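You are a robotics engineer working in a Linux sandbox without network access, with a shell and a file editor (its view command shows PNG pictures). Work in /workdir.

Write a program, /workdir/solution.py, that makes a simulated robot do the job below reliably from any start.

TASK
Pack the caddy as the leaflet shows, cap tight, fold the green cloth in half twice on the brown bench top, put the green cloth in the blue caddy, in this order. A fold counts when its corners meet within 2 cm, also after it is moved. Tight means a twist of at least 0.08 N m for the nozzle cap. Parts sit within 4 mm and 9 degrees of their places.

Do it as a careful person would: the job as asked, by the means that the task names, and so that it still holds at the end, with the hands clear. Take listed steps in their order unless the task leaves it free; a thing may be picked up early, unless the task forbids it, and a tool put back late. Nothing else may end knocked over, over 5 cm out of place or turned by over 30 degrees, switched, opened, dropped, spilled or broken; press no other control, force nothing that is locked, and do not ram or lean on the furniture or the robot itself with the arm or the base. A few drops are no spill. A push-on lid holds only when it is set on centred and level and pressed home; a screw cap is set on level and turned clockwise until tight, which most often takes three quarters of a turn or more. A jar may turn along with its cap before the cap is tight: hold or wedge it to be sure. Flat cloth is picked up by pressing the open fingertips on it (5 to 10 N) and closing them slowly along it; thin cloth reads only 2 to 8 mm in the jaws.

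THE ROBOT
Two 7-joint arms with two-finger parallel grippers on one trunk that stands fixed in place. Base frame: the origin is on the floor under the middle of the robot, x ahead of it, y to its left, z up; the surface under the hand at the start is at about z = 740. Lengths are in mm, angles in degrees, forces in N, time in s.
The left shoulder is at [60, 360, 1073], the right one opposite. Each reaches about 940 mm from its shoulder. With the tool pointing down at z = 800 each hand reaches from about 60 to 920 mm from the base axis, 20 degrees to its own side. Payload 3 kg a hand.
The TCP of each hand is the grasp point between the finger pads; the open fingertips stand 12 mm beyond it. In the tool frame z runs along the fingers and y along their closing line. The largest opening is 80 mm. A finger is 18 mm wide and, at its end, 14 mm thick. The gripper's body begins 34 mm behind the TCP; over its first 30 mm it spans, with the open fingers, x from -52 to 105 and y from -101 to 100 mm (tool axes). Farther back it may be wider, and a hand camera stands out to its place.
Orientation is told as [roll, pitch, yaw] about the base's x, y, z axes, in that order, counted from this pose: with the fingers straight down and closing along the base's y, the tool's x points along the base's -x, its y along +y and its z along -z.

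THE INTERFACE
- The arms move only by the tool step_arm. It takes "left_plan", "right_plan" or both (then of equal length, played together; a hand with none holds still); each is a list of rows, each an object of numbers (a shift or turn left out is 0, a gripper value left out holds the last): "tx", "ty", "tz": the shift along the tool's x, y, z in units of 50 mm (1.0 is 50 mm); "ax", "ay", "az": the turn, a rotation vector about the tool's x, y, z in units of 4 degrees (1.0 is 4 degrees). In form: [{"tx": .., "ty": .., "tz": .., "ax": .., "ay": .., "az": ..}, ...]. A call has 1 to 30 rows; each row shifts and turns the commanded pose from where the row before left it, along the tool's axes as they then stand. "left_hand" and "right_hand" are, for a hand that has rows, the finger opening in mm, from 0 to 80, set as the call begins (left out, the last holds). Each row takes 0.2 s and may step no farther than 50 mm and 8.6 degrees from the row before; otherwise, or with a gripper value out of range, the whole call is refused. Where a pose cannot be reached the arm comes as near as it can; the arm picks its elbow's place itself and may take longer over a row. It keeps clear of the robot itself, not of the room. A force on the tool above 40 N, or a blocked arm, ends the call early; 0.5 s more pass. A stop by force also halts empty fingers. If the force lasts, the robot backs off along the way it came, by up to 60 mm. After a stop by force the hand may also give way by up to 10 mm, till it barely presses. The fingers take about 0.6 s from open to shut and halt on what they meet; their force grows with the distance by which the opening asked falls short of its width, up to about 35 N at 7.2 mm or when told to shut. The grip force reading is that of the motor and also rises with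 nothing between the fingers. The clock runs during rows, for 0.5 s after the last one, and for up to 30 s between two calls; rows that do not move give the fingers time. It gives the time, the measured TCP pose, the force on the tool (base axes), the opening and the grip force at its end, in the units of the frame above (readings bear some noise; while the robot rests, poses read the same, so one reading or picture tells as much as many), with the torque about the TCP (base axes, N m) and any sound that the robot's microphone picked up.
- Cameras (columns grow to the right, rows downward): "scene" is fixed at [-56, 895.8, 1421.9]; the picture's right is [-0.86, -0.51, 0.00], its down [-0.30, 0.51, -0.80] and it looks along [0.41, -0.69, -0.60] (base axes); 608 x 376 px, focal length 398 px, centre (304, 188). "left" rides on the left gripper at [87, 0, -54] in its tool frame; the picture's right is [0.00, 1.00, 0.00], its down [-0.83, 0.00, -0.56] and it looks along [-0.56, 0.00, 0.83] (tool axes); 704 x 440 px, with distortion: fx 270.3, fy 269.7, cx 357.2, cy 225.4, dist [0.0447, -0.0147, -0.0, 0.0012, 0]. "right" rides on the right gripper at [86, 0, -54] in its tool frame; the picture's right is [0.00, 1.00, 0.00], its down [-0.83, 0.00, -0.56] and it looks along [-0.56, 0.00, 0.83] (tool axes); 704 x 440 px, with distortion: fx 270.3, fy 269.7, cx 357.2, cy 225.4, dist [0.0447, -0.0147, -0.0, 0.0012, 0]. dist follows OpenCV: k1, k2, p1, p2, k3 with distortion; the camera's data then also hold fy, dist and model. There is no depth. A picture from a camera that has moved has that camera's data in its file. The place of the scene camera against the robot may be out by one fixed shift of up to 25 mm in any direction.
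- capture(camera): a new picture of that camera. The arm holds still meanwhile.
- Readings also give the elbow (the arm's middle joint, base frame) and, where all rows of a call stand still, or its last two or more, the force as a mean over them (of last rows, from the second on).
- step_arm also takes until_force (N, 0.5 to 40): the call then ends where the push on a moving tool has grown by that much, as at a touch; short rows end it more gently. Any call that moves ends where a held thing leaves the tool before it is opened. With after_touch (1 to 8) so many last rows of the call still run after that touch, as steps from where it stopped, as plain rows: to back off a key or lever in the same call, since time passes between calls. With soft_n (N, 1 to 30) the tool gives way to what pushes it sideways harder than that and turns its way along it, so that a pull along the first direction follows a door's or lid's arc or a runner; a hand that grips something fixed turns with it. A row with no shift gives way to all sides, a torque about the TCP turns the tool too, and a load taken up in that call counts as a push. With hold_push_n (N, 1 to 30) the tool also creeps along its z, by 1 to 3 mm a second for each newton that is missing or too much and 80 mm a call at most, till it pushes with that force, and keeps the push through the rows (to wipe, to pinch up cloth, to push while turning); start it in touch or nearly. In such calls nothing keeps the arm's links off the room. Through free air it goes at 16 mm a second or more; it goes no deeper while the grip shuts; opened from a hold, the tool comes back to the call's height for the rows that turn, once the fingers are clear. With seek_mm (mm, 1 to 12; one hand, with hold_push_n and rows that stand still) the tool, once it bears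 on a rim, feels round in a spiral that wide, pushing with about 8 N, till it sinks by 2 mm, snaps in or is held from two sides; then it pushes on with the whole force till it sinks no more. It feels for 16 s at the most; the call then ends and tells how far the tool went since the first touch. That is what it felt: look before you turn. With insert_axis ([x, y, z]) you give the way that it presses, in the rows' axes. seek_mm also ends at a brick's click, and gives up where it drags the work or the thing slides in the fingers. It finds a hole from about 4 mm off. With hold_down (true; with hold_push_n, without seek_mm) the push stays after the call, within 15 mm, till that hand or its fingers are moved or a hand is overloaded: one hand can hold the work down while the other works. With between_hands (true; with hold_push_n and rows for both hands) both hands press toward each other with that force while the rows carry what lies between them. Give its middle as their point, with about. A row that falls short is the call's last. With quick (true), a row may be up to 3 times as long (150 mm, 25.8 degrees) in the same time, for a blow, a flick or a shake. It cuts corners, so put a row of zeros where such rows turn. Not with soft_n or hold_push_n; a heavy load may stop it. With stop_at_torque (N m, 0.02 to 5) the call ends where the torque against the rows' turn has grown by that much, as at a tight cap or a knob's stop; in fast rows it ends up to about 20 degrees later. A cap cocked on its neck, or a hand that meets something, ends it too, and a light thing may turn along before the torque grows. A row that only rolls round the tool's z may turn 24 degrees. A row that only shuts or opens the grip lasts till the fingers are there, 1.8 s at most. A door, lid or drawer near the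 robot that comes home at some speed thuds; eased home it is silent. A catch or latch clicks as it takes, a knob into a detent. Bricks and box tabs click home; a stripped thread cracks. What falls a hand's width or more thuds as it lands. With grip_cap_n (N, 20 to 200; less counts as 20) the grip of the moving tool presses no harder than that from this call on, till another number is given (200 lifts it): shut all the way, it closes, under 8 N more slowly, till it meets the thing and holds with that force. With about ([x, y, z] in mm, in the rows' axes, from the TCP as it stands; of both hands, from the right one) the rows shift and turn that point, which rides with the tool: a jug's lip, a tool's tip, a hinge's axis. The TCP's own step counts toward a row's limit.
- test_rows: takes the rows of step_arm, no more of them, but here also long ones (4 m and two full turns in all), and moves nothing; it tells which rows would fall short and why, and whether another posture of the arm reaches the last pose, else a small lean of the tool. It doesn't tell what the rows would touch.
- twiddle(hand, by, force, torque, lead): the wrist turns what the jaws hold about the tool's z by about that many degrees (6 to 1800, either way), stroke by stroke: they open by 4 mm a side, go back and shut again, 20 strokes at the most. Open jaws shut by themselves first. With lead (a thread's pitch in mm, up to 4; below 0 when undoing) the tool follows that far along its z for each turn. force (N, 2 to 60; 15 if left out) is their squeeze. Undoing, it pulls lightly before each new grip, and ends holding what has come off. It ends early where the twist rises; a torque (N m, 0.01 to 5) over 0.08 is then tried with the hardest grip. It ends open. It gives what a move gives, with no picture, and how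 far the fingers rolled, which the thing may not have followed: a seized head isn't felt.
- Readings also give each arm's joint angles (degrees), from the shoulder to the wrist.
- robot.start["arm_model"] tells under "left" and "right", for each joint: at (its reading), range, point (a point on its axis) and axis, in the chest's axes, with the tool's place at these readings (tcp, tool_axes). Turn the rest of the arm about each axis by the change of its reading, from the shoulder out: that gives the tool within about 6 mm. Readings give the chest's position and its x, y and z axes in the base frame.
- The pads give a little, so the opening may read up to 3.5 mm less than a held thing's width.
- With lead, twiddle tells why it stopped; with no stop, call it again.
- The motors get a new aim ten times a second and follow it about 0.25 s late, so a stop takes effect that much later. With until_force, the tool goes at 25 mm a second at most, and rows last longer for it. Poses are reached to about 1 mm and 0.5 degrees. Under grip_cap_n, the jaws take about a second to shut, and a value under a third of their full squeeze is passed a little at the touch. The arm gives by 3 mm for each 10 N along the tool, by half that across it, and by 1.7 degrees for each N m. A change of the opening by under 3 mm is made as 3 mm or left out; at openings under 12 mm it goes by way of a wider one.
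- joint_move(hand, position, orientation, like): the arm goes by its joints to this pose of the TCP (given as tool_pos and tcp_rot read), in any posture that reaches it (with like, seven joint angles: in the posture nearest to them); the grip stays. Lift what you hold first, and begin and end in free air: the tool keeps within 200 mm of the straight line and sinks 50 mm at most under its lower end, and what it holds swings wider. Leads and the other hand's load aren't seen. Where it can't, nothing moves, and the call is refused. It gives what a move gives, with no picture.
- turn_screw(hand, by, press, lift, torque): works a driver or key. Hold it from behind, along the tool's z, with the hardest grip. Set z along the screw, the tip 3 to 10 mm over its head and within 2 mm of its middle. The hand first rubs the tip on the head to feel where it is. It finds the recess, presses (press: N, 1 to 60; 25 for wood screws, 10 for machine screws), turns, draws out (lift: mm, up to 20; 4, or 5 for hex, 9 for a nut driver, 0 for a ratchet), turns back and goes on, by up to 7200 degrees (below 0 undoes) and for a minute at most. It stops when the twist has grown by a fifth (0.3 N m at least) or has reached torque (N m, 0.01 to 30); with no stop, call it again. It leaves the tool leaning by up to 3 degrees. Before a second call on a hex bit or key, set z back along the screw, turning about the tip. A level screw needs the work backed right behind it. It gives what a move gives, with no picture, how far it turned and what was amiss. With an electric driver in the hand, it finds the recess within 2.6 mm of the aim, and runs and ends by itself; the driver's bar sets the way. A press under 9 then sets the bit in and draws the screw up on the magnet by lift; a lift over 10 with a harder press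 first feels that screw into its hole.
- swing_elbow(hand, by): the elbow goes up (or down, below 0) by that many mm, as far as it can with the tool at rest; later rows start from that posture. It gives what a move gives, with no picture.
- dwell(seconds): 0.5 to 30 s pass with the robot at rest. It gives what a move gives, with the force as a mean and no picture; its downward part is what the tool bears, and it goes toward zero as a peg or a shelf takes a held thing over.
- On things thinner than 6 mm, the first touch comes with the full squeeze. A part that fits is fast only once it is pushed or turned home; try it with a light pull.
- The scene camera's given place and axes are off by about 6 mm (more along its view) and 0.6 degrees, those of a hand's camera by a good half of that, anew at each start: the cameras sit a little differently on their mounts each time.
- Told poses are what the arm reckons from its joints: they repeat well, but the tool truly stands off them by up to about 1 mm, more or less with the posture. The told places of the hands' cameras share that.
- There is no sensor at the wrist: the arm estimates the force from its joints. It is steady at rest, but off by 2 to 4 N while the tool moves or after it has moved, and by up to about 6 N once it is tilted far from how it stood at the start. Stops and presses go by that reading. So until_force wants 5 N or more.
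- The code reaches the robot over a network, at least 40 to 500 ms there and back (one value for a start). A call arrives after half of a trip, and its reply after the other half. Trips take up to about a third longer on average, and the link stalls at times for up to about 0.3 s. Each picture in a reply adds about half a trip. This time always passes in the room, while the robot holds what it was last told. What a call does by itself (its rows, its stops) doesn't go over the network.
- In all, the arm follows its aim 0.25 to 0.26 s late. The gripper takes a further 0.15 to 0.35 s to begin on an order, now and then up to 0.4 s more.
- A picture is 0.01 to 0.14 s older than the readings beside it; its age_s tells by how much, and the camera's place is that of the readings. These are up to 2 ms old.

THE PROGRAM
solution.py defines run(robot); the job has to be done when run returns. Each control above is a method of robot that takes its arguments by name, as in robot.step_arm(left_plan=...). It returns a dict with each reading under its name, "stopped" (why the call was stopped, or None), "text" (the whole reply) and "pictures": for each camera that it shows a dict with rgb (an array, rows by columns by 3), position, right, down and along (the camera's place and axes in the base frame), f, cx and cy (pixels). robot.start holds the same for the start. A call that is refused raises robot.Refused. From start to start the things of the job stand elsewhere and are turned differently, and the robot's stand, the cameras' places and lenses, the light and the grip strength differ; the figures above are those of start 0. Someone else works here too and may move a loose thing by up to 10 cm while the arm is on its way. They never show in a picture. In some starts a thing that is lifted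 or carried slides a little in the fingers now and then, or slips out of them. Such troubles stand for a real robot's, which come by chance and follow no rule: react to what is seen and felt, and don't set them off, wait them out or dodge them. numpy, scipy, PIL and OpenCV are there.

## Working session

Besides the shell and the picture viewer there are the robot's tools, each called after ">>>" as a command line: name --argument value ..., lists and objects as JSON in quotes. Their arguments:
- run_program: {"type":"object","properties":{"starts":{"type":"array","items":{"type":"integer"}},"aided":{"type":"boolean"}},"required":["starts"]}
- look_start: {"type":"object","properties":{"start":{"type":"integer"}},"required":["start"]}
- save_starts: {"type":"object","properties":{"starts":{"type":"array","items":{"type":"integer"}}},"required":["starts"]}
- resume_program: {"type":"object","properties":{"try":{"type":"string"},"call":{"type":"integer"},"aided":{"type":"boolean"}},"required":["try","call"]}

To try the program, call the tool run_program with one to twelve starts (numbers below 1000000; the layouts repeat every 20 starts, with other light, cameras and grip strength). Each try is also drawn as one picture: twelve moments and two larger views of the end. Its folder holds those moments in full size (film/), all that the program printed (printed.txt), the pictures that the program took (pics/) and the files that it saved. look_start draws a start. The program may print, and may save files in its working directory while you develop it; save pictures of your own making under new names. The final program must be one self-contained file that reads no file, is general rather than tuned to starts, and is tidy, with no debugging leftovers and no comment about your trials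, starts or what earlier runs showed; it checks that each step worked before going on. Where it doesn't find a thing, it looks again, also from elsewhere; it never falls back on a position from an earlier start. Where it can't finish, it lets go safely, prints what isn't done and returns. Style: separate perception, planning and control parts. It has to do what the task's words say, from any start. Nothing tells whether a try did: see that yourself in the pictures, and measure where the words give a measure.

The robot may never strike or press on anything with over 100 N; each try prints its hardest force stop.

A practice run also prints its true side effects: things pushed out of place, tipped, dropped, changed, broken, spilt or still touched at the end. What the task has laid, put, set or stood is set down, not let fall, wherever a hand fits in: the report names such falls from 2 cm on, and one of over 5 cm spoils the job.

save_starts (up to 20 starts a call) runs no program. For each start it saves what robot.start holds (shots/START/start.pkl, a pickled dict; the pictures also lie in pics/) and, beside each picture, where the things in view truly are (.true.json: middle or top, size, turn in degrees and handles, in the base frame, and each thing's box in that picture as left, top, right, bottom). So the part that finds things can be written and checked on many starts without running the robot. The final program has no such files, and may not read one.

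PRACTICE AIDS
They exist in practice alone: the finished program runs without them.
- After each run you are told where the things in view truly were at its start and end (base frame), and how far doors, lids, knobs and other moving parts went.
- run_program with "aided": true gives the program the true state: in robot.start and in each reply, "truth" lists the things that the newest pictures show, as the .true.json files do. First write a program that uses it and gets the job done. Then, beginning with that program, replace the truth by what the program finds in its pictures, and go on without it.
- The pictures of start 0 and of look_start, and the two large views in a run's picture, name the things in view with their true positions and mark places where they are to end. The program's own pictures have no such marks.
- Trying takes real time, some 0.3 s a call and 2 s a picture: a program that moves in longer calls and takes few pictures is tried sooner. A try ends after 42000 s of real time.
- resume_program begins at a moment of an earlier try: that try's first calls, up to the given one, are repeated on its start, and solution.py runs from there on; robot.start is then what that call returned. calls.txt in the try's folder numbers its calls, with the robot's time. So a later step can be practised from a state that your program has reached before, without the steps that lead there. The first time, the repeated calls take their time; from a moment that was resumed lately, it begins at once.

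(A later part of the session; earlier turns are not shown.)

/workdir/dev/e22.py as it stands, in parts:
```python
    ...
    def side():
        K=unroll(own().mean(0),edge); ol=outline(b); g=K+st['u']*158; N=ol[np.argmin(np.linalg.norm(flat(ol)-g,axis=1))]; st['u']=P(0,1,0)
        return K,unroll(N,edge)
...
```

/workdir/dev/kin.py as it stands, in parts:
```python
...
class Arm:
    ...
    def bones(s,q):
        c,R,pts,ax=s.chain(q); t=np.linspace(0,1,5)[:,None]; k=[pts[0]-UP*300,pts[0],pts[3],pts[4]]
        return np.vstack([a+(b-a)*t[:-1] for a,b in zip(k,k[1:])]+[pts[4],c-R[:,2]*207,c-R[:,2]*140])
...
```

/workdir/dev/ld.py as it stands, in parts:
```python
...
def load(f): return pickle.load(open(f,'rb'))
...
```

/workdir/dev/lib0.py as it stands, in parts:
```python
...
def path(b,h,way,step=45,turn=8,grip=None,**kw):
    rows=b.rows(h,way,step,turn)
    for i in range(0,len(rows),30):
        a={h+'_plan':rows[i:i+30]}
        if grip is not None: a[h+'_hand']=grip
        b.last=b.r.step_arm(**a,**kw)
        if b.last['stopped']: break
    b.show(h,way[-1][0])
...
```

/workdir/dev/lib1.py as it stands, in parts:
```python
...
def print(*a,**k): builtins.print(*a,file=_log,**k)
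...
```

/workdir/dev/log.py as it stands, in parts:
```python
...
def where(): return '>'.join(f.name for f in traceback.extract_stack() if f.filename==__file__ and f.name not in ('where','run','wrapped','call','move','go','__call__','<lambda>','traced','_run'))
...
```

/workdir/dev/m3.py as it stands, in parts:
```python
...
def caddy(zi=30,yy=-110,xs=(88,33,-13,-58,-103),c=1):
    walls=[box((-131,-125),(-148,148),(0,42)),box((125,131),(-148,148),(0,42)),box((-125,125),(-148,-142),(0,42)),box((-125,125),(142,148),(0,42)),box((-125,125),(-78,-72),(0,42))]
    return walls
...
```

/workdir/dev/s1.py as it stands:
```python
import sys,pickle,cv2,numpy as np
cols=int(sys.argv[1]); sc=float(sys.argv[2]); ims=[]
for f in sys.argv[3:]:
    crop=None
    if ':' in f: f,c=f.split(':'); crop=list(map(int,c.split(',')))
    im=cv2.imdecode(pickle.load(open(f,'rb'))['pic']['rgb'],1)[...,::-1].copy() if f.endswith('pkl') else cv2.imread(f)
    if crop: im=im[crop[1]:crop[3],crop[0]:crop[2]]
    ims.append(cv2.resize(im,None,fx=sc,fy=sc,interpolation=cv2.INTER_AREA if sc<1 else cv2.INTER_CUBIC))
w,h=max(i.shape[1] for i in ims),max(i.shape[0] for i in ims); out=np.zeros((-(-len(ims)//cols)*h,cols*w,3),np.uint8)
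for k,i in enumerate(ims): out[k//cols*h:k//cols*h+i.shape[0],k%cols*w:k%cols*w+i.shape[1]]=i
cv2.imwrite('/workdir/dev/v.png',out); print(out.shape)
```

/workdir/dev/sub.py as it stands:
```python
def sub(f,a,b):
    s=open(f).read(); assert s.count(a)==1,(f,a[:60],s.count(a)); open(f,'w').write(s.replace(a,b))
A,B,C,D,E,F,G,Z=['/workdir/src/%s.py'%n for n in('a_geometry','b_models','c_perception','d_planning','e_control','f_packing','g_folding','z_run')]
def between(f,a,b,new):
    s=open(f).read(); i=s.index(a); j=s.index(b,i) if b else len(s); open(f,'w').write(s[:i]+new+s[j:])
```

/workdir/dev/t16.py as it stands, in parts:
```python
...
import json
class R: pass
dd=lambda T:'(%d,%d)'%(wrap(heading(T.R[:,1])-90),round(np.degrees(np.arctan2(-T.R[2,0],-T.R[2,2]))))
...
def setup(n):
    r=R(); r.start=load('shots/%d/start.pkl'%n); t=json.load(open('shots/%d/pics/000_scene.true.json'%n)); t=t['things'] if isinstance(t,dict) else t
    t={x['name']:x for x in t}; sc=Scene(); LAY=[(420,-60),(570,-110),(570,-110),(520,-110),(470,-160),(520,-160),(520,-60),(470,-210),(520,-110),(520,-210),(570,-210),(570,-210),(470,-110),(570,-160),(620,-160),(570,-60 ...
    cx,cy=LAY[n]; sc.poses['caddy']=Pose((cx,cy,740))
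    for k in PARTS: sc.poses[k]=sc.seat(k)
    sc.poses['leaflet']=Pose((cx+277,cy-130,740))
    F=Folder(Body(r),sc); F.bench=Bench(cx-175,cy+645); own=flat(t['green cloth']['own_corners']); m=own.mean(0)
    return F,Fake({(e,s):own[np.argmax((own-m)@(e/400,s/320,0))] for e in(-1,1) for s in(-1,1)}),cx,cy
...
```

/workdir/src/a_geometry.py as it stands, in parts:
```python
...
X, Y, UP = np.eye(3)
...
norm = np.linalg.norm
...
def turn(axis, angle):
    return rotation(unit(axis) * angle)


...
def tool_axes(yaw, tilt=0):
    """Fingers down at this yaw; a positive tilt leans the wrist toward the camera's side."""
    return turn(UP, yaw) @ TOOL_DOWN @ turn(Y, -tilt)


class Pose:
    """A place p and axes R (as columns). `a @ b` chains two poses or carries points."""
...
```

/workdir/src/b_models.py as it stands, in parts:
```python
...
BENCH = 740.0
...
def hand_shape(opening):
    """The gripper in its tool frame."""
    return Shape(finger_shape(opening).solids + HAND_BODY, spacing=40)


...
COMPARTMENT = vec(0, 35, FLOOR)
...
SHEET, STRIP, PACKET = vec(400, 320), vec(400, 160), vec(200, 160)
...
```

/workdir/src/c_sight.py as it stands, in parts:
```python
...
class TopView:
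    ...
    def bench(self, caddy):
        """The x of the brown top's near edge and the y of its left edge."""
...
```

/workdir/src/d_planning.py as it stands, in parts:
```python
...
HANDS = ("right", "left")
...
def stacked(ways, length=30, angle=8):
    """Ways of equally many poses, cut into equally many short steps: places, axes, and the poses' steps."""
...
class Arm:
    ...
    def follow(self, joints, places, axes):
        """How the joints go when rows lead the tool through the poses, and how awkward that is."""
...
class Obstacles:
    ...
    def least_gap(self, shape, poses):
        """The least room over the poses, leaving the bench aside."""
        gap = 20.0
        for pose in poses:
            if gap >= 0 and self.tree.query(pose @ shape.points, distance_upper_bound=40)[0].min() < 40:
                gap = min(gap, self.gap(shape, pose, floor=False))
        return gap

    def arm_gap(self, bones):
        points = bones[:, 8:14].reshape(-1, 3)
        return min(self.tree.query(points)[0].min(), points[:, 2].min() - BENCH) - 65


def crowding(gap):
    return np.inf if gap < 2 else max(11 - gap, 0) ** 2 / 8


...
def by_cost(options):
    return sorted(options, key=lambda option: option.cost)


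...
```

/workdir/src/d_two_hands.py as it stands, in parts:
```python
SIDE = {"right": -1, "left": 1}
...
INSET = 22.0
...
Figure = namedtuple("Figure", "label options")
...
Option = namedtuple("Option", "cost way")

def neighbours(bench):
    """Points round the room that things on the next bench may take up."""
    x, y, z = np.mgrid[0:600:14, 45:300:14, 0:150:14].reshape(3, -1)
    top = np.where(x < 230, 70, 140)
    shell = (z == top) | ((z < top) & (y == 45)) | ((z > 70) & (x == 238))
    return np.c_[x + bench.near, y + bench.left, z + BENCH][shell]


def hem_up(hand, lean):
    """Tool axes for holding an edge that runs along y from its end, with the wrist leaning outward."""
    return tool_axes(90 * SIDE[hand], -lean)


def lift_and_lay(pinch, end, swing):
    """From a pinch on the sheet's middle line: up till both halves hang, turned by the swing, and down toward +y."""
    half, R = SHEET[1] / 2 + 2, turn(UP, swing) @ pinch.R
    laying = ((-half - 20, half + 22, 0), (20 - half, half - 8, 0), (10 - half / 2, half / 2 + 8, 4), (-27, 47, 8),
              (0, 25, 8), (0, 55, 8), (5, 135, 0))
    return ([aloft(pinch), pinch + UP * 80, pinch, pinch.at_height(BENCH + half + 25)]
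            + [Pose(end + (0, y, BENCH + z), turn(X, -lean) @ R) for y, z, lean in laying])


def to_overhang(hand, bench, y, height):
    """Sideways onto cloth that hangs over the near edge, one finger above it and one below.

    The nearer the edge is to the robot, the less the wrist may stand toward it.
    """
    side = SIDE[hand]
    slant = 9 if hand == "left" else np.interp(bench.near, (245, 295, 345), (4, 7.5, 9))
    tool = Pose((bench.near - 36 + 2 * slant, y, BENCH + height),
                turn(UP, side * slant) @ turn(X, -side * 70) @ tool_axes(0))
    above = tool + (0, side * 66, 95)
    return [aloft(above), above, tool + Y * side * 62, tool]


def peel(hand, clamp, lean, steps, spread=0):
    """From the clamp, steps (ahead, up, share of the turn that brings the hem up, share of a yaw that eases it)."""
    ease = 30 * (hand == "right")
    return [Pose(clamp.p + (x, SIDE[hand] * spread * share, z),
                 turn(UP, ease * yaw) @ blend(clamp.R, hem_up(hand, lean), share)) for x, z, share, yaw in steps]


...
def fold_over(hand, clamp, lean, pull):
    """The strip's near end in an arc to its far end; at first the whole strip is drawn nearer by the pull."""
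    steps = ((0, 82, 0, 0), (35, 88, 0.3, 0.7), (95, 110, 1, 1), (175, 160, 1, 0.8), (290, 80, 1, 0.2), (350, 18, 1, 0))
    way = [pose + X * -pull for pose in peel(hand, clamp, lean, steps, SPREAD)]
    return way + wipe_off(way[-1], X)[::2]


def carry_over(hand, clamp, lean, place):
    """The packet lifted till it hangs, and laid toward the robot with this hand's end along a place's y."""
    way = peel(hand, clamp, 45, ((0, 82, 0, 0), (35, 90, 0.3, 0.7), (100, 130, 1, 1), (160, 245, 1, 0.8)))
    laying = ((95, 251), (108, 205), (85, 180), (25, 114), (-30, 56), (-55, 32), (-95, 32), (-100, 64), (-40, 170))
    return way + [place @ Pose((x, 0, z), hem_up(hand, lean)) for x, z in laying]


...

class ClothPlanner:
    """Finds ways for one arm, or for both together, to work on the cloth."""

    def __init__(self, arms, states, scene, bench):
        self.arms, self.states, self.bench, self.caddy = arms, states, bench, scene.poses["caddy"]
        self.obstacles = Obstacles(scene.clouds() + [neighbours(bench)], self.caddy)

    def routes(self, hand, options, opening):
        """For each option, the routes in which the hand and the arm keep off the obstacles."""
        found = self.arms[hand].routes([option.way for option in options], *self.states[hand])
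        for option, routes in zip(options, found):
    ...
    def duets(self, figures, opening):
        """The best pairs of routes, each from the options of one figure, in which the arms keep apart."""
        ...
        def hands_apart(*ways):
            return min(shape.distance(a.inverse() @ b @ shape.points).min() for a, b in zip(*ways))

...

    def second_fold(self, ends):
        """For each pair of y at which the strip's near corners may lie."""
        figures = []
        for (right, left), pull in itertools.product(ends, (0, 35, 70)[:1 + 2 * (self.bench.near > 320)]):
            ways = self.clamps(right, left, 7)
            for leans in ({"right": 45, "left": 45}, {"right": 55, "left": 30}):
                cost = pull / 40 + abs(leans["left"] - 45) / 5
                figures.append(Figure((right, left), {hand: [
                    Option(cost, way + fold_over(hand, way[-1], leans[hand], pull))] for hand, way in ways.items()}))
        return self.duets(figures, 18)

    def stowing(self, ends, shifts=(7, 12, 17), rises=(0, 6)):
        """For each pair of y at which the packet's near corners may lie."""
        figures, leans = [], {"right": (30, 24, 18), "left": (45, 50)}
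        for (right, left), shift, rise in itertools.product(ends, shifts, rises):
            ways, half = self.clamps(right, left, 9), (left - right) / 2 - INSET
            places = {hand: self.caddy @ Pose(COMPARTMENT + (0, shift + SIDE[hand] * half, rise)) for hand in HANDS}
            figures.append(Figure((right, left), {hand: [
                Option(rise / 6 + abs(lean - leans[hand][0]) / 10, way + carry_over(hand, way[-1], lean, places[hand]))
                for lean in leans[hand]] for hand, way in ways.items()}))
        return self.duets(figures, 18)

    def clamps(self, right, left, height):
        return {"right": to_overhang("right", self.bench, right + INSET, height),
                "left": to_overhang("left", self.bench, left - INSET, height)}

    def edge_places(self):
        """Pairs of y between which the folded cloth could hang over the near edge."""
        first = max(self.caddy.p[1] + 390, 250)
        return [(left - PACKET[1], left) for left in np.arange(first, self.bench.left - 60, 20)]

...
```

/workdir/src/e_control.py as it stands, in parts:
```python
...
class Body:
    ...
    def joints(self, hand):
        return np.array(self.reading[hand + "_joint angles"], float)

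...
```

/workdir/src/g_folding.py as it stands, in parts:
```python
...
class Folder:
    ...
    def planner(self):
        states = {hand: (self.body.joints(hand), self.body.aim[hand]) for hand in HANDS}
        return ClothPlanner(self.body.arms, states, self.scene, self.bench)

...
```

```bash
cd /workdir; cat > /tmp/e.py <<'E'
exec(open('/workdir/dev/sub.py').read())
T='/workdir/src/d_two_hands.py'; S='/workdir/src/c_sight.py'
between(T,'        found = []\n        for duet in by_cost(pairs)','    def first_fold','''        def closeness(duet):
            return crowding(hands_apart(*(tuple(route.way) for route in duet.routes.values())) - 4)

        return by_cost(duet._replace(cost=duet.cost + closeness(duet))
                       for duet in by_cost(pairs)[:150] if closeness(duet) < np.inf)

''')
E
python3 /tmp/e.py; echo "T='/workdir/src/d_two_hands.py'; S='/workdir/src/c_sight.py'" >> dev/sub.py; export OMP_NUM_THREADS=1; (timeout 550 python3 dev/t16.py 0 1 3 4 5 6 7 9 > /tmp/o1 2>&1 &  timeout 550 python3 dev/t16.py 10 12 13 14 15 16 17 18 > /tmp/o2 2>&1; wait); cat /tmp/o1 /tmp/o2
```

```text
0 (420, -60) [480. 327.   0.] -7 F1 c21 n150  r3(-7,0)[300 350 765] l5(-7,0)[660 304 765] 2s
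   F2 NONE 3s
1 (570, -110) [630. 310.   0.] 4 F1 c24 n150  r8(3,28)[449 299 765] l8(3,15)[812 321 765] 1s
   F2 c27 n128 [120. 280.] r17(-89,-45)[692 139 765] l11(90,-45)[692 261 765] 4s
   S1 c0 left (0,0)->(0,0) to [566. 200.   0.] 0 5s
   ST c23 n76 [140. 300.] r9(-90,-24)[ 515 -121  784] l14(90,-50)[515  -5 784] 9s
   S2 c4 left (90,0)->(-90,0) to [466. 220.   0.] -180 9s
   ST c23 n81 [140. 300.] r9(-90,-24)[ 515 -121  784] l14(90,-50)[515  -5 784] 12s
3 (520, -110) [590. 298.   0.] 10 F1 c8 n150  r2(9,15)[412 266 765] l6(9,0)[769 329 765] 2s
   F2 c39 n105 [120. 280.] r16(-89,-45)[677 139 765] l23(90,-45)[677 261 765] 5s
   S1 c0 left (0,0)->(0,0) to [516. 200.   0.] 0 6s
   ST c41 n82 [140. 300.] r14(-90,-24)[ 465 -121  784] l28(90,-50)[465  -5 784] 10s
   S2 c12 left (90,0)->(-90,0) to [416. 220.   0.] -180 10s
   ST c42 n82 [140. 300.] r14(-90,-24)[ 465 -121  784] l28(90,-50)[465  -5 784] 13s
4 (470, -160) [553. 248.   0.] -8 F1 c21 n150  r2(171,-15)[374 274 765] l4(-8,0)[733 222 765] 2s
   F2 NONE 3s
5 (520, -160) [597. 251.   0.] 15 F1 c3 n150  r3(14,15)[422 205 765] l1(-165,0)[772 298 765] 1s
   F2 NONE 5s
6 (520, -60) [567. 368.   0.] -7 F1 c58 n117  r33(-7,28)[387 391 765] l2(-7,15)[747 345 765] 1s
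   F2 c36 n113 [170. 330.] r25(-89,-45)[677 189 765] l11(90,-45)[677 311 765] 4s
   S1 c0 left (0,0)->(0,0) to [516. 250.   0.] 0 4s
   ST c32 n87 [190. 350.] r17(-90,-24)[465 -71 784] l15(90,-50)[465  45 784] 8s
   S2 c12 left (90,0)->(-90,0) to [416. 270.   0.] -180 8s
   ST c32 n85 [190. 350.] r17(-90,-24)[465 -71 784] l15(90,-50)[465  45 784] 11s
7 (470, -210) [562. 164.   0.] 3 F1 c4 n150  r4(2,15)[380 156 765] l0(-177,0)[743 171 765] 2s
   F2 NONE 2s
9 (520, -210) [570. 143.   0.] -5 F1 c12 n150  r7(174,-28)[389 160 765] l5(-5,15)[751 125 765] 1s
   F2 NONE 4s
10 (570, -210) [604. 159.   0.] 1 F1 c10 n150  r7(-179,-28)[422 157 765] l3(-179,-15)[785 161 765] 1s
   F2 NONE 4s
12 (470, -110) [533. 329.   0.] -7 F1 c28 n150  r7(172,-15)[353 353 765] l0(-7,0)[713 305 765] 2s
   F2 NONE 3s
13 (570, -160) [684. 230.   0.] 0 F1 c27 n150  r5(179,-28)[503 233 765] l19(0,28)[866 228 765] 1s
   F2 NONE 4s
14 (620, -160) [664. 202.   0.] -6 F1 c26 n150  r4(174,-28)[483 220 765] l18(-5,28)[845 184 765] 1s
   F2 NONE 3s
15 (570, -60) [618. 322.   0.] -8 F1 c38 n150  r11(172,-28)[438 347 765] l2(-7,15)[798 297 765] 1s
   F2 c47 n49 [170. 330.] r33(-89,-45)[657 189 765] l14(90,-45)[657 311 765] 3s
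   S1 c0 left (0,0)->(0,0) to [566. 250.   0.] 0 4s
   ST c21 n87 [170. 330.] r10(-90,-24)[515 -71 784] l11(90,-50)[515  45 784] 8s
   S2 c4 left (90,0)->(-90,0) to [466. 250.   0.] -180 8s
   ST c20 n65 [170. 330.] r11(-90,-30)[515 -66 784] l8(90,-45)[515  50 784] 11s
16 (470, -110) [534. 331.   0.] 9 F1 c8 n150  r2(8,15)[355 304 765] l6(8,15)[713 358 765] 2s
   F2 NONE 3s
17 (520, -210) [569. 180.   0.] -9 F1 c10 n150  r4(171,-28)[390 208 765] l7(-8,15)[748 152 765] 1s
   F2 NONE 4s
18 (470, -110) [563. 268.   0.] 1 F1 c10 n150  r2(1,15)[381 265 765] l4(1,0)[744 272 765] 2s
   F2 NONE 3s
```

```bash
cd /workdir; cat > /tmp/d.py <<'E'
__name__='x'; exec(open('/workdir/dev/t16.py').read())
for n in (0,4,7,5,13,14):
    F,c,cx,cy=setup(n); P=F.planner(); print(n,cx,cy)
    for r,l in P.edge_places()[::2]:
        w=P.clamps(r,l,7); out=[]; B={}
        for h in HANDS:
            way=w[h]+fold_over(h,w[h][-1],45,70*(cx>540))
            for ww in (way,way[1:]):
                R=P.arms[h].routes([ww],*P.states[h])[0]; out.append('%s n%d c%s'%(h[0],len(R),[round(x.cost) for x in R[:1]]))
            B[h]=R
            out.append('g%.0f a%s'%(P.obstacles.least_gap(hand_shape(18),way),[round(P.obstacles.arm_gap(x.bones)) for x in R[:2]]))
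        print('  ',l,out,max([round(norm(a.bones[:,:,None]-b.bones[:,None],axis=3).min()) for a in B['right'] for b in B['left']],default=0))
E
OMP_NUM_THREADS=1 python3 /tmp/d.py; sed -n 1,39p dev/kin.py | grep -n -A8 "def bones"
```

```text
0 420 -60
   330.0 ['r n6 c[33]', 'r n5 c[37]', 'g7 a[13, 13]', 'l n0 c[]', 'l n0 c[]', 'g7 a[]'] 0
   370.0 ['r n5 c[41]', 'r n4 c[43]', 'g19 a[13, 13]', 'l n0 c[]', 'l n0 c[]', 'g-4 a[]'] 0
   410.0 ['r n4 c[46]', 'r n3 c[49]', 'g20 a[13, 13]', 'l n0 c[]', 'l n0 c[]', 'g-15 a[]'] 0
   450.0 ['r n0 c[]', 'r n0 c[]', 'g20 a[]', 'l n7 c[13]', 'l n8 c[14]', 'g-21 a[-16, -16]'] 0
   490.0 ['r n0 c[]', 'r n0 c[]', 'g20 a[]', 'l n6 c[6]', 'l n8 c[6]', 'g-16 a[-33, -33]'] 0
29:    def bones(s,q):
30-        c,R,pts,ax=s.chain(q); t=np.linspace(0,1,5)[:,None]; k=[pts[0]-UP*300,pts[0],pts[3],pts[4]]
31-        return np.vstack([a+(b-a)*t[:-1] for a,b in zip(k,k[1:])]+[pts[4],c-R[:,2]*207,c-R[:,2]*140])
32-    def follow(s,q,way):
33-        """joint path along the way; cost"""
34-        p0,R0,_,_=s.chain(q); cost=0; qs=[]; margin=25; speed=0; stuck=0
35-        for p,R in way:
36-            v=rotvec(R0.T@R); a=np.linalg.norm(v); n=int(max(1,np.linalg.norm(p-p0)/25,np.degrees(a)/6))
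37-            for t in np.arange(1,n+1)/n:Traceback (most recent call last):
  File "/tmp/d.py", line 3, in <module>
    F,c,cx,cy=setup(n); P=F.planner(); print(n,cx,cy)
              ~~~~~^^^
  File "<string>", line 10, in setup
TypeError: 'list' object is not callable
```

```bash
cd /workdir; sed -i 's/class R: pass/class RR: pass/; s/r=R()/r=RR()/' dev/t16.py; OMP_NUM_THREADS=1 python3 /tmp/d.py | tail -n +7; grep -h CHOOSE runs/032*/log.txt runs/031*/log.txt | head -30; ls -d runs/032* runs/031*
```

```text
4 470 -160
   250 ['r n7 c[12]', 'r n7 c[14]', 'g18 a[13, 13]', 'l n0 c[]', 'l n0 c[]', 'g2 a[]'] 0
   290 ['r n7 c[20]', 'r n6 c[22]', 'g19 a[13, 13]', 'l n0 c[]', 'l n0 c[]', 'g-9 a[]'] 0
   330 ['r n7 c[27]', 'r n6 c[31]', 'g20 a[13, 13]', 'l n0 c[]', 'l n0 c[]', 'g-15 a[]'] 0
   370 ['r n6 c[35]', 'r n5 c[40]', 'g20 a[13, 13]', 'l n0 c[]', 'l n0 c[]', 'g-16 a[]'] 0
   410 ['r n0 c[]', 'r n0 c[]', 'g20 a[]', 'l n6 c[7]', 'l n8 c[7]', 'g-2 a[-34, -34]'] 0
7 470 -210
   250 ['r n7 c[14]', 'r n7 c[16]', 'g20 a[13, 13]', 'l n0 c[]', 'l n0 c[]', 'g-12 a[]'] 0
   290 ['r n7 c[23]', 'r n6 c[25]', 'g20 a[13, 13]', 'l n0 c[]', 'l n0 c[]', 'g-18 a[]'] 0
   330 ['r n7 c[30]', 'r n6 c[32]', 'g20 a[13, 13]', 'l n0 c[]', 'l n0 c[]', 'g-16 a[]'] 0
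   370 ['r n6 c[36]', 'r n4 c[40]', 'g20 a[13, 13]', 'l n0 c[]', 'l n0 c[]', 'g-2 a[]'] 0
5 520 -160
   250 ['r n7 c[12]', 'r n7 c[15]', 'g18 a[13, 13]', 'l n6 c[28]', 'l n8 c[15]', 'g2 a[4, 4]'] 311
   290 ['r n8 c[16]', 'r n7 c[19]', 'g19 a[13, 13]', 'l n8 c[19]', 'l n8 c[11]', 'g-9 a[-15, -15]'] 311
   330 ['r n8 c[25]', 'r n6 c[27]', 'g20 a[13, 13]', 'l n8 c[10]', 'l n8 c[5]', 'g-15 a[-16, -16]'] 311
   370 ['r n0 c[]', 'r n0 c[]', 'g20 a[]', 'l n7 c[3]', 'l n8 c[3]', 'g-16 a[-21, -21]'] 0
   410 ['r n0 c[]', 'r n0 c[]', 'g20 a[]', 'l n7 c[2]', 'l n8 c[2]', 'g-2 a[-34, -34]'] 0
13 570 -160
   250 ['r n8 c[12]', 'r n7 c[11]', 'g19 a[13, 13]', 'l n8 c[20]', 'l n8 c[18]', 'g2 a[4, 4]'] 311
   290 ['r n7 c[17]', 'r n7 c[16]', 'g20 a[13, 13]', 'l n8 c[16]', 'l n8 c[16]', 'g-9 a[-15, -15]'] 311
   330 ['r n7 c[25]', 'r n7 c[24]', 'g20 a[13, 13]', 'l n7 c[11]', 'l n8 c[11]', 'g-15 a[-16, -16]'] 311
   370 ['r n3 c[42]', 'r n2 c[40]', 'g20 a[13, 13]', 'l n8 c[4]', 'l n8 c[4]', 'g-16 a[-21, -21]'] 311
   410 ['r n0 c[]', 'r n0 c[]', 'g20 a[]', 'l n8 c[2]', 'l n8 c[2]', 'g-2 a[-34, -34]'] 0
14 620 -160
   250 ['r n8 c[12]', 'r n7 c[10]', 'g19 a[13, 13]', 'l n7 c[4]', 'l n8 c[3]', 'g2 a[4, 4]'] 311
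   290 ['r n8 c[21]', 'r n7 c[18]', 'g20 a[13, 13]', 'l n7 c[3]', 'l n8 c[2]', 'g-9 a[-15, -15]'] 311
   330 ['r n0 c[]', 'r n0 c[]', 'g20 a[]', 'l n8 c[3]', 'l n8 c[2]', 'g-15 a[-16, -16]'] 0
   370 ['r n0 c[]', 'r n0 c[]', 'g20 a[]', 'l n8 c[3]', 'l n8 c[2]', 'g-16 a[-21, -21]'] 0
   410 ['r n0 c[]', 'r n0 c[]', 'g20 a[]', 'l n8 c[2]', 'l n8 c[1]', 'g-2 a[-34, -34]'] 0
CHOOSE fold (np.float64(19.578477010563624), 410, 0)
CHOOSE carry (np.float64(20.903801911213), 430, 0)
CHOOSE fold (np.float64(-0.2937834128390011), 340, 0)
CHOOSE fold (np.float64(30.045232821696032), 460, 0)
CHOOSE fold (np.float64(-3.6294865215887455), 270, 0)
CHOOSE carry (np.float64(-9.581806789049114), 265, 0)
CHOOSE fold (np.float64(9.045628586238436), 250, 0)
CHOOSE carry (np.float64(0.6562070997150999), 340, 0)
CHOOSE fold (np.float64(9.17331496980754), 250, 0)
CHOOSE carry (np.float64(0.784701117667375), 340, 0)
CHOOSE fold (999.0, 250, 0)
CHOOSE fold (np.float64(7.271976192456644), 280, 35)
CHOOSE carry (np.float64(-6.786074867489731), 280, 0)
CHOOSE fold (np.float64(8.96393418122111), 250, 70)
CHOOSE fold (np.float64(8.96393418122111), 250, 70)
CHOOSE fold (np.float64(21.369999397606595), 300, 0)
CHOOSE fold (np.float64(21.369999397606595), 300, 0)
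CHOOSE fold (np.float64(56.81384622486948), 380, 0)
CHOOSE fold (np.float64(56.81384622486948), 380, 0)
CHOOSE fold (np.float64(9.430878363896964), 250, 0)
CHOOSE fold (np.float64(9.430878363896964), 250, 0)
runs/031_start14
runs/031_start180
runs/031_start185
runs/031_start27
runs/031_start32
runs/031_start40
runs/031_start5
runs/031_start55
runs/032_start112
runs/032_start149
runs/032_start184
runs/032_start20
runs/032_start34
runs/032_start49
runs/032_start5
runs/032_start65
runs/032_start7
runs/032_start81
```

```bash
cd /workdir; for d in runs/03[0-2]_start*; do echo $d $(grep -hE "CHOOSE|CLAMP|FOLD|FINAL|REFUSED|out of reach|STOP" $d/log.txt | grep -v "as was asked" | sed 's/np.float64//; s/\.[0-9]\{3,\}//; s/\[\[.*//' | cut -c1-70 | tr '\n' '|'); done
```

```text
runs/030_start114 TXT ['right hand out of reach, approached as far as the arm can: ro|
runs/030_start25 FOLD1 [-5. 5. 2.] [-5. 6. 2.]| STOP stopped in row 7 (right hand): the force on the tool passed it|
runs/030_start5 FOLD1 [-4. 5. 2.] [-8. 6. 2.]| STOP stopped in row 7 (left hand): the force on the tool passed its|
runs/030_start55 TXT ['right hand out of reach, approached as far as the arm can: ro|
runs/030_start67 FOLD1 [-3. 4. 2.] [-6. 5. 2.]|CLAMP [2.8, 2.8]|FOLD2 29.4 |CLAMP [5.0, 5.0]| TXT ['right hand out of reach, approached as far as the arm can: ro|
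runs/030_start92 FOLD1 [-5. 5. 1.] [-7. 5. 2.]| STOP stopped in row 7 (right hand): the force on the tool passed it|
runs/031_start14 FOLD1 [-31. 7. 0.] [-43. -18. 0.]|CHOOSE fold ((8), 250, 70)|CHOOSE fold ((8), 250, 70)|CLAMP [0.0, 2.4]| STOP stopped in row 8 (right hand): the force on the tool passed it|
runs/031_start180
runs/031_start185
runs/031_start27 FOLD1 [11. 47. 0.] [45. 28. 0.]|CHOOSE fold ((21), 300, 0)|CHOOSE fold ((21), 300, 0)|CLAMP [0.0, 1.6]| TXT ["left hand out of reach, approached as far as the arm can: row|
runs/031_start32
runs/031_start40 FOLD1 [-7. -7. 0.] [ -1. -15. 0.]|CHOOSE fold ((56), 380, 0)|CHOOSE fold ((56), 380, 0)|
runs/031_start5 FOLD1 [283. 52. 0.] [ 7. 10. 0.]|CHOOSE fold ((9), 250, 0)|CHOOSE fold ((9), 250, 0)|CLAMP [0.0, 0.0]|FOLD2 296.5 |
runs/031_start55
runs/032_start112 FOLD1 [-7. 4. 1.] [-7. 5. 2.]|CHOOSE fold ((19), 410, 0)|CLAMP [2.9, 3.1]|FOLD2 20.2 |CHOOSE carry ((20), 430, 0)|
runs/032_start149 FOLD1 [-6. 4. 1.] [-6. 5. 2.]|CHOOSE fold ((-0), 340, 0)|CLAMP [2.5, 2.7]|FOLD2 77.4 |
runs/032_start184 REFUSED it found no way there; nothing moved|REFUSED it found no way there; nothing moved|REFUSED it found no way there; nothing moved|
runs/032_start20 FOLD1 [-8. 5. 0.] [-7. 8. 2.]|CHOOSE fold ((30), 460, 0)| TXT ['right hand out of reach, approached as far as the arm can: ro|
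runs/032_start34 FOLD1 [-10. 6. 0.] [-6. 6. 2.]|CHOOSE fold ((-3), 270, 0)|CLAMP [3.0, 3.3]|FOLD2 15.2 |CHOOSE carry ((-9), 265, 0)|CLAMP [4.4, 4.4]|FINAL 18.5 |
runs/032_start49 FOLD1 [ 7. -6. 0.] [ 6. -1. 2.]|CHOOSE fold ((9), 250, 0)|CLAMP [2.5, 2.6]|FOLD2 16.3 |CHOOSE carry ((0), 340, 0)|CLAMP [4.2, 4.2]| TXT ["right hand out of reach, approached as far as the arm can: ro|
runs/032_start5 FOLD1 [ 6. -4. 1.] [6. 0. 2.]|CHOOSE fold ((9), 250, 0)|CLAMP [2.8, 2.8]|FOLD2 11.5 |CHOOSE carry ((0), 340, 0)|CLAMP [4.5, 3.8]|FINAL 27.3 |
runs/032_start65 REFUSED it found no way there; nothing moved|REFUSED it found no way there; nothing moved|REFUSED it found no way there; nothing moved|
runs/032_start7 FOLD1 [ 6. -5. 1.] [ 5. -4. 2.]|CHOOSE fold (999.0, 250, 0)|
runs/032_start81 FOLD1 [ 5. -3. 1.] [ 4. -2. 2.]|CHOOSE fold ((7), 280, 35)|CLAMP [2.7, 2.7]|FOLD2 9.7 |CHOOSE carry ((-6), 280, 0)|CLAMP [4.3, 4.1]| TXT ["right hand out of reach, approached as far as the arm can: ro|
```

```bash
cd /workdir; python3 - <<'E'
import json
LAY=[(420,-60),(570,-110),(570,-110),(520,-110),(470,-160),(520,-160),(520,-60),(470,-210),(520,-110),(520,-210),(570,-210),(570,-210),(470,-110),(570,-160),(620,-160),(570,-60),(470,-110),(520,-210),(470,-110),(520,-160)]
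for n in (0,7,14):
    t=json.load(open('shots/%d/pics/000_scene.true.json'%n)); t=t['things'] if isinstance(t,dict) else t
    print(n,[x['name'] for x in t])
E
python3 dev/s1.py 3 0.9 shots/{0,4,7,5,13,14}/pics/000_scene.png
```

```text
0 ['square bottle', 'round brush', 'flat pencil', 'clamp pad', 'clamp pad', 'nozzle cap', 'green cloth', 'brown bench top', 'blue caddy', 'tip block', 'root block', 'green rib', 'blue caddy', 'leaflet', 'black rib', 'hinge bracket']
7 ['square bottle', 'round brush', 'flat pencil', 'clamp pad', 'clamp pad', 'nozzle cap', 'green cloth', 'brown bench top', 'blue caddy', 'blue caddy', 'green rib', 'black rib', 'red rib', 'tip block', 'blue rib', 'root block']
14 ['square bottle', 'round brush', 'flat pencil', 'clamp pad', 'clamp pad', 'nozzle cap', 'green cloth', 'brown bench top', 'blue caddy', 'blue caddy', 'green rib', 'black rib', 'red rib', 'tip block', 'blue rib', 'white rib']
(676, 1641, 3)
```

View /workdir/dev/v.png

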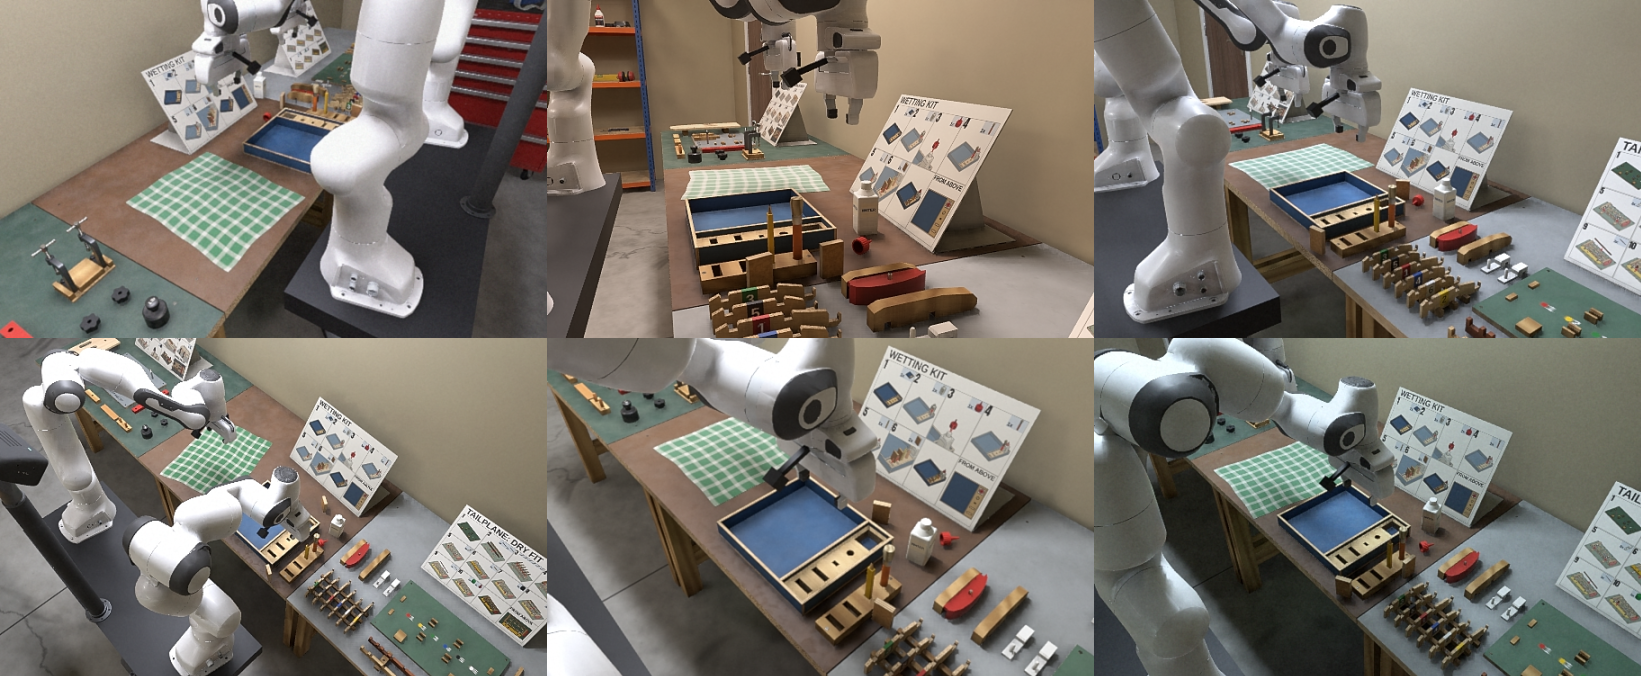

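```bash
cd /workdir; cat > /tmp/e.py <<'E'
exec(open('/workdir/dev/sub.py').read())
between(T,'def neighbours','def lift_and_lay','''def neighbours(bench):
    """Points round the room that things on the next bench may take up."""
    x, y, z = np.mgrid[70:600:14, 45:300:14, 0:150:14].reshape(3, -1)
    top = np.where(x < 260, 70, 140)
    shell = (z == top) | ((z < top) & ((y == 45) | (x == 70))) | ((z > 70) & (x == 266))
    return np.c_[x + bench.near, y + bench.left, z + BENCH][shell]


def hem_up(hand, lean):
    """Tool axes for holding an edge that runs along y from its end, with the wrist leaning outward."""
    return tool_axes(90 * SIDE[hand], -lean)


def rolled_over(way):
    """The same way with the fingers changed round, and so with the camera on the other side."""
    return [pose @ Pose(R=turn(UP, 180)) for pose in way]


''')
between(T,'    def second_fold','    def edge_places','''    def second_fold(self, ends):
        """For each pair of y at which the strip's near corners may lie."""
        figures = []
        for (right, left), pull in itertools.product(ends, (0, 35, 70)[:1 + 2 * (self.bench.near > 320)]):
            ways = self.clamps(right, left, 7)
            figures.append(Figure((right, left), {hand: [
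                Option(cost + pull / 40, roll(way + fold_over(hand, way[-1], lean, pull)))
                for cost, lean, roll in FOLD_HOLDS[hand]] for hand, way in ways.items()}))
        return self.duets(figures, 18)

    def stowing(self, ends, shifts=(12, 7, 17), rises=(6, 0)):
        """For each pair of y at which the packet's near corners may lie."""
        figures = []
        for (right, left), shift, rise in itertools.product(ends, shifts, rises):
            ways, half = self.clamps(right, left, 9), (left - right) / 2 - INSET
            places = {hand: self.caddy @ Pose(COMPARTMENT + (0, shift + SIDE[hand] * half, rise)) for hand in HANDS}
            figures.append(Figure((right, left), {hand: [
                Option(cost + rise / 6, roll(way + carry_over(hand, way[-1], lean, places[hand])))
                for cost, lean, roll in STOW_HOLDS[hand]] for hand, way in ways.items()}))
        return self.duets(figures, 18)

    def clamps(self, right, left, height):
        return {"right": to_overhang("right", self.bench, right + INSET, height),
                "left": to_overhang("left", self.bench, left - INSET, height)}

''')
sub(T,'way = peel(hand, clamp, 45, (','way = peel(hand, clamp, 45 if hand == "right" else lean, (')
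sub(T,'\n\nclass ClothPlanner','''

# How a hand may hold the clamped cloth: (cost, lean, the way as it is or rolled over).
FOLD_HOLDS = {"right": ((0, 45, list), (2, 55, list)), "left": ((0, 45, list), (4, 30, list), (6, 28, rolled_over))}
STOW_HOLDS = {"right": ((0, 30, list), (1, 24, list), (2, 18, list)),
              "left": ((0, 45, list), (1, 50, list), (6, 28, rolled_over))}


class ClothPlanner''')
sub(T,'first = max(self.caddy.p[1] + 390, 250)\n        return [(left - PACKET[1], left) for left in np.arange(first, self.bench.left - 60, 20)]','return [(left - PACKET[1], left) for left in np.arange(self.caddy.p[1] + 390, self.bench.left - 60, 20)]')
sub(T,'slant = 9 if hand == "left" else np.interp','slant = np.interp')
E
python3 /tmp/e.py; export OMP_NUM_THREADS=1; (timeout 550 python3 dev/t16.py 0 1 3 4 5 6 7 9 > /tmp/o1 2>&1 &  timeout 550 python3 dev/t16.py 10 12 13 14 15 16 17 18 > /tmp/o2 2>&1; wait); cat /tmp/o1 /tmp/o2 | awk '!(/ST/ && p~/S2/){print} {p=$0}' | sed 's/F1.*//' | tr -s ' '
```

```text
0 (420, -60) [480. 327. 0.] -7 
 F2 NONE 3s
1 (570, -110) [630. 310. 0.] 4 
 F2 c24 n150 [140. 300.] r19(-89,-45)[692 159 765] l5(90,-45)[692 281 765] 4s
 S1 c0 left (0,0)->(0,0) to [566. 220. 0.] 0 5s
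 ST c21 n36 [240. 400.] r11(-90,-24)[ 515 -121 784] l10(90,-50)[515 -5 784] 10s
 S2 c5 left (90,0)->(-90,0) to [466. 320. 0.] -180 10s
3 (520, -110) [590. 298. 0.] 10 
 F2 c34 n150 [140. 300.] r18(-89,-45)[677 159 765] l17(90,-45)[677 281 765] 6s
 S1 c0 left (0,0)->(0,0) to [516. 220. 0.] 0 7s
 ST c33 n57 [200. 360.] r21(-90,-24)[ 465 -121 784] l13(90,-50)[465 -5 784] 11s
 S2 c29 right (90,0)->(-90,0) to [416. 280. 0.] 180 11s
4 (470, -160) [553. 248. 0.] -8 
 F2 c68 n98 [230. 390.] r42(-90,-55)[624 249 765] l25(90,-30)[624 371 765] 3s
 S1 c5 right (0,0)->(0,0) to [466. 310. 0.] 0 4s
 ST c54 n97 [250. 410.] r40(-90,-24)[ 415 -171 784] l14(90,-50)[415 -55 784] 7s
 S2 c35 left (-90,0)->(-180,0) to [492. 320. 0.] -90 7s
5 (520, -160) [597. 251. 0.] 15 
 F2 c35 n150 [150. 310.] r20(-89,-45)[677 169 765] l14(90,-45)[677 291 765] 6s
 S1 c0 left (0,0)->(0,0) to [516. 230. 0.] 0 7s
 ST c35 n79 [190. 350.] r21(-90,-24)[ 465 -171 784] l15(90,-50)[465 -55 784] 11s
 S2 c12 left (90,0)->(-90,0) to [416. 270. 0.] -180 12s
6 (520, -60) [567. 368. 0.] -7 
 F2 c34 n150 [170. 330.] r25(-89,-45)[677 189 765] l9(90,-45)[677 311 765] 4s
 S1 c0 left (0,0)->(0,0) to [516. 250. 0.] 0 5s
 ST c31 n63 [190. 350.] r18(-90,-24)[465 -71 784] l14(90,-50)[465 45 784] 9s
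 S2 c12 left (90,0)->(-90,0) to [416. 270. 0.] -180 10s
7 (470, -210) [562. 164. 0.] 3 
 F2 NONE 3s
9 (520, -210) [570. 143. 0.] -5 
 F2 c39 n150 [120. 280.] r18(-89,-45)[677 139 765] l22(90,-45)[677 261 765] 6s
 S1 c0 left (0,0)->(0,0) to [516. 200. 0.] 0 6s
 ST c37 n76 [200. 360.] r22(-90,-24)[ 465 -221 784] l15(90,-50)[ 465 -105 784] 10s
 S2 c15 right (90,0)->(-90,0) to [416. 280. 0.] 180 10s
10 (570, -210) [604. 159. 0.] 1 
 F2 c25 n150 [100. 260.] r15(-89,-45)[692 119 765] l11(90,-45)[692 241 765] 6s
 S1 c0 left (0,0)->(0,0) to [566. 180. 0.] 0 7s
 ST c25 n34 [140. 300.] r11(-90,-24)[ 515 -221 784] l14(90,-50)[ 515 -105 784] 12s
 S2 c4 left (90,0)->(-90,0) to [466. 220. 0.] -180 12s
12 (470, -110) [533. 329. 0.] -7 
 F2 c51 n150 [220. 380.] r37(-89,-45)[624 239 765] l14(90,-45)[624 361 765] 3s
 S1 c4 right (0,0)->(0,0) to [466. 300. 0.] 0 4s
 ST c56 n98 [260. 420.] r41(-90,-24)[ 415 -121 784] l15(90,-50)[415 -5 784] 7s
 S2 c35 left (-90,0)->(0,0) to [492. 320. 0.] 90 8s
13 (570, -160) [684. 230. 0.] 0 
 F2 c22 n150 [130. 290.] r16(-89,-45)[692 149 765] l6(90,-45)[692 271 765] 6s
 S1 c0 left (0,0)->(0,0) to [566. 210. 0.] 0 7s
 ST c21 n40 [250. 410.] r12(-90,-24)[ 515 -171 784] l9(90,-50)[515 -55 784] 11s
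 S2 c4 left (-90,0)->(90,0) to [466. 330. 0.] 180 11s
14 (620, -160) [664. 202. 0.] -6 
 F2 c18 n150 [ 90. 250.] r14(-89,-45)[707 109 765] l5(90,-45)[707 231 765] 4s
 S1 c0 left (0,0)->(0,0) to [616. 170. 0.] 0 5s
 ST c16 n29 [190. 350.] r7(-90,-24)[ 565 -171 784] l9(90,-50)[565 -55 784] 10s
 S2 c2 left (-90,0)->(90,0) to [516. 270. 0.] 180 10s
15 (570, -60) [618. 322. 0.] -8 
 F2 c43 n150 [190. 350.] r34(-89,-45)[657 209 765] l9(90,-45)[657 331 765] 4s
 S1 c0 left (0,0)->(0,0) to [566. 270. 0.] 0 5s
 ST c21 n45 [250. 410.] r12(-90,-24)[515 -71 784] l9(90,-50)[515 45 784] 9s
 S2 c5 left (90,0)->(-90,0) to [466. 330. 0.] -180 10s
16 (470, -110) [534. 331. 0.] 9 
 F2 c50 n150 [220. 380.] r37(-89,-45)[624 239 765] l13(90,-45)[624 361 765] 3s
 S1 c4 right (0,0)->(0,0) to [466. 300. 0.] 0 4s
 ST c53 n89 [260. 420.] r41(-90,-24)[ 415 -121 784] l12(90,-50)[415 -5 784] 7s
 S2 c35 left (-90,0)->(-180,0) to [492. 320. 0.] -90 8s
17 (520, -210) [569. 180. 0.] -9 
 F2 c37 n150 [120. 280.] r16(-89,-45)[677 139 765] l21(90,-45)[677 261 765] 6s
 S1 c0 left (0,0)->(0,0) to [516. 200. 0.] 0 7s
 ST c34 n74 [200. 360.] r22(-90,-24)[ 465 -221 784] l12(90,-50)[ 465 -105 784] 11s
 S2 c15 right (90,0)->(-90,0) to [416. 280. 0.] 180 11s
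18 (470, -110) [563. 268. 0.] 1 
 F2 c51 n150 [220. 380.] r37(-89,-45)[624 239 765] l14(90,-45)[624 361 765] 3s
 S1 c4 right (0,0)->(0,0) to [466. 300. 0.] 0 4s
 ST c56 n91 [260. 420.] r41(-90,-24)[ 415 -121 784] l15(90,-50)[415 -5 784] 7s
 S2 c35 left (-90,0)->(-180,0) to [492. 320. 0.] -90 8s
```

```bash
cd /workdir; cat > /tmp/d.py <<'E'
__name__='x'; exec(open('/workdir/dev/t16.py').read())
for n in (7,0):
    F,c,cx,cy=setup(n); P=F.planner(); print(n,cx,cy); A=P.arms['left']; print(A.low,A.high)
    for r,l in P.edge_places()[::2]:
        w=P.clamps(r,l,7); h='left'
        way=rolled_over(w[h]+fold_over(h,w[h][-1],28,0))
        for k in (4,6,8,12):
            R=A.routes([way[:k]],*P.states[h])[0]
            if R and k in (4,12):
                pl,ax,m=stacked([way[:k]]); path,_=A.follow(R[0].joints[None],pl,ax); q=path[m,0].round().astype(int)
                print('  ',l,k,round(R[0].cost),q[0],q[3],q[-1],'g%.0f a%s'%(P.obstacles.least_gap(hand_shape(18),way[:k]),[round(P.obstacles.arm_gap(x.bones)) for x in R[:2]]))
            elif not R: print('  ',l,k,'none'); break
E
OMP_NUM_THREADS=1 python3 /tmp/d.py
```

```text
7 470 -210
[-164.  -99. -164.    6. -164.  -33. -209.] [164.  99. 164. 174. 164. 179. 119.]
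   180.0 4 none
   220.0 4 none
   260.0 4 78 [-98 -72  65 173  73 145 100] [-129  -53  136  163  110  111   80] [-129  -53  136  163  110  111   80] g20 a[13]
   260.0 6 none
   300.0 4 32 [-63 -32  20 172  53 101 114] [-61  40  30 162  68  46  81] [-61  40  30 162  68  46  81] g14 a[13, 13]
   300.0 8 none
   340.0 4 22 [-69 -25  20 167  47 101 111] [-66  38  27 160  57  48  86] [-66  38  27 160  57  48  86] g3 a[13, 13]
   340.0 8 none
0 420 -60
[-164.  -99. -164.    6. -164.  -33. -209.] [164.  99. 164. 174. 164. 179. 119.]
   330.0 4 32 [-58 -31   0 173  35 102 112] [-52  35  13 165  60  53  77] [-52  35  13 165  60  53  77] g20 a[13, 13]
   330.0 6 none
   370.0 4 18 [-62 -23   0 167  31 102 109] [-58  34  11 162  50  55  82] [-58  34  11 162  50  55  82] g20 a[13, 13]
   370.0 8 none
   410.0 4 7 [-65 -16   0 160  28 102 107] [-62  33   8 159  42  58  85] [-62  33   8 159  42  58  85] g20 a[13, 13]
   410.0 8 none
   450.0 4 7 [-68 -10   0 153  25 103 106] [-65  33   6 154  35  62  88] [-65  33   6 154  35  62  88] g20 a[13, 13]
   450.0 8 none
   490.0 4 6 [-50  -4 -20 147  23 104 106] [-48  35 -11 148  39  72  83] [-48  35 -11 148  39  72  83] g5 a[13, 13]
   490.0 8 none
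```

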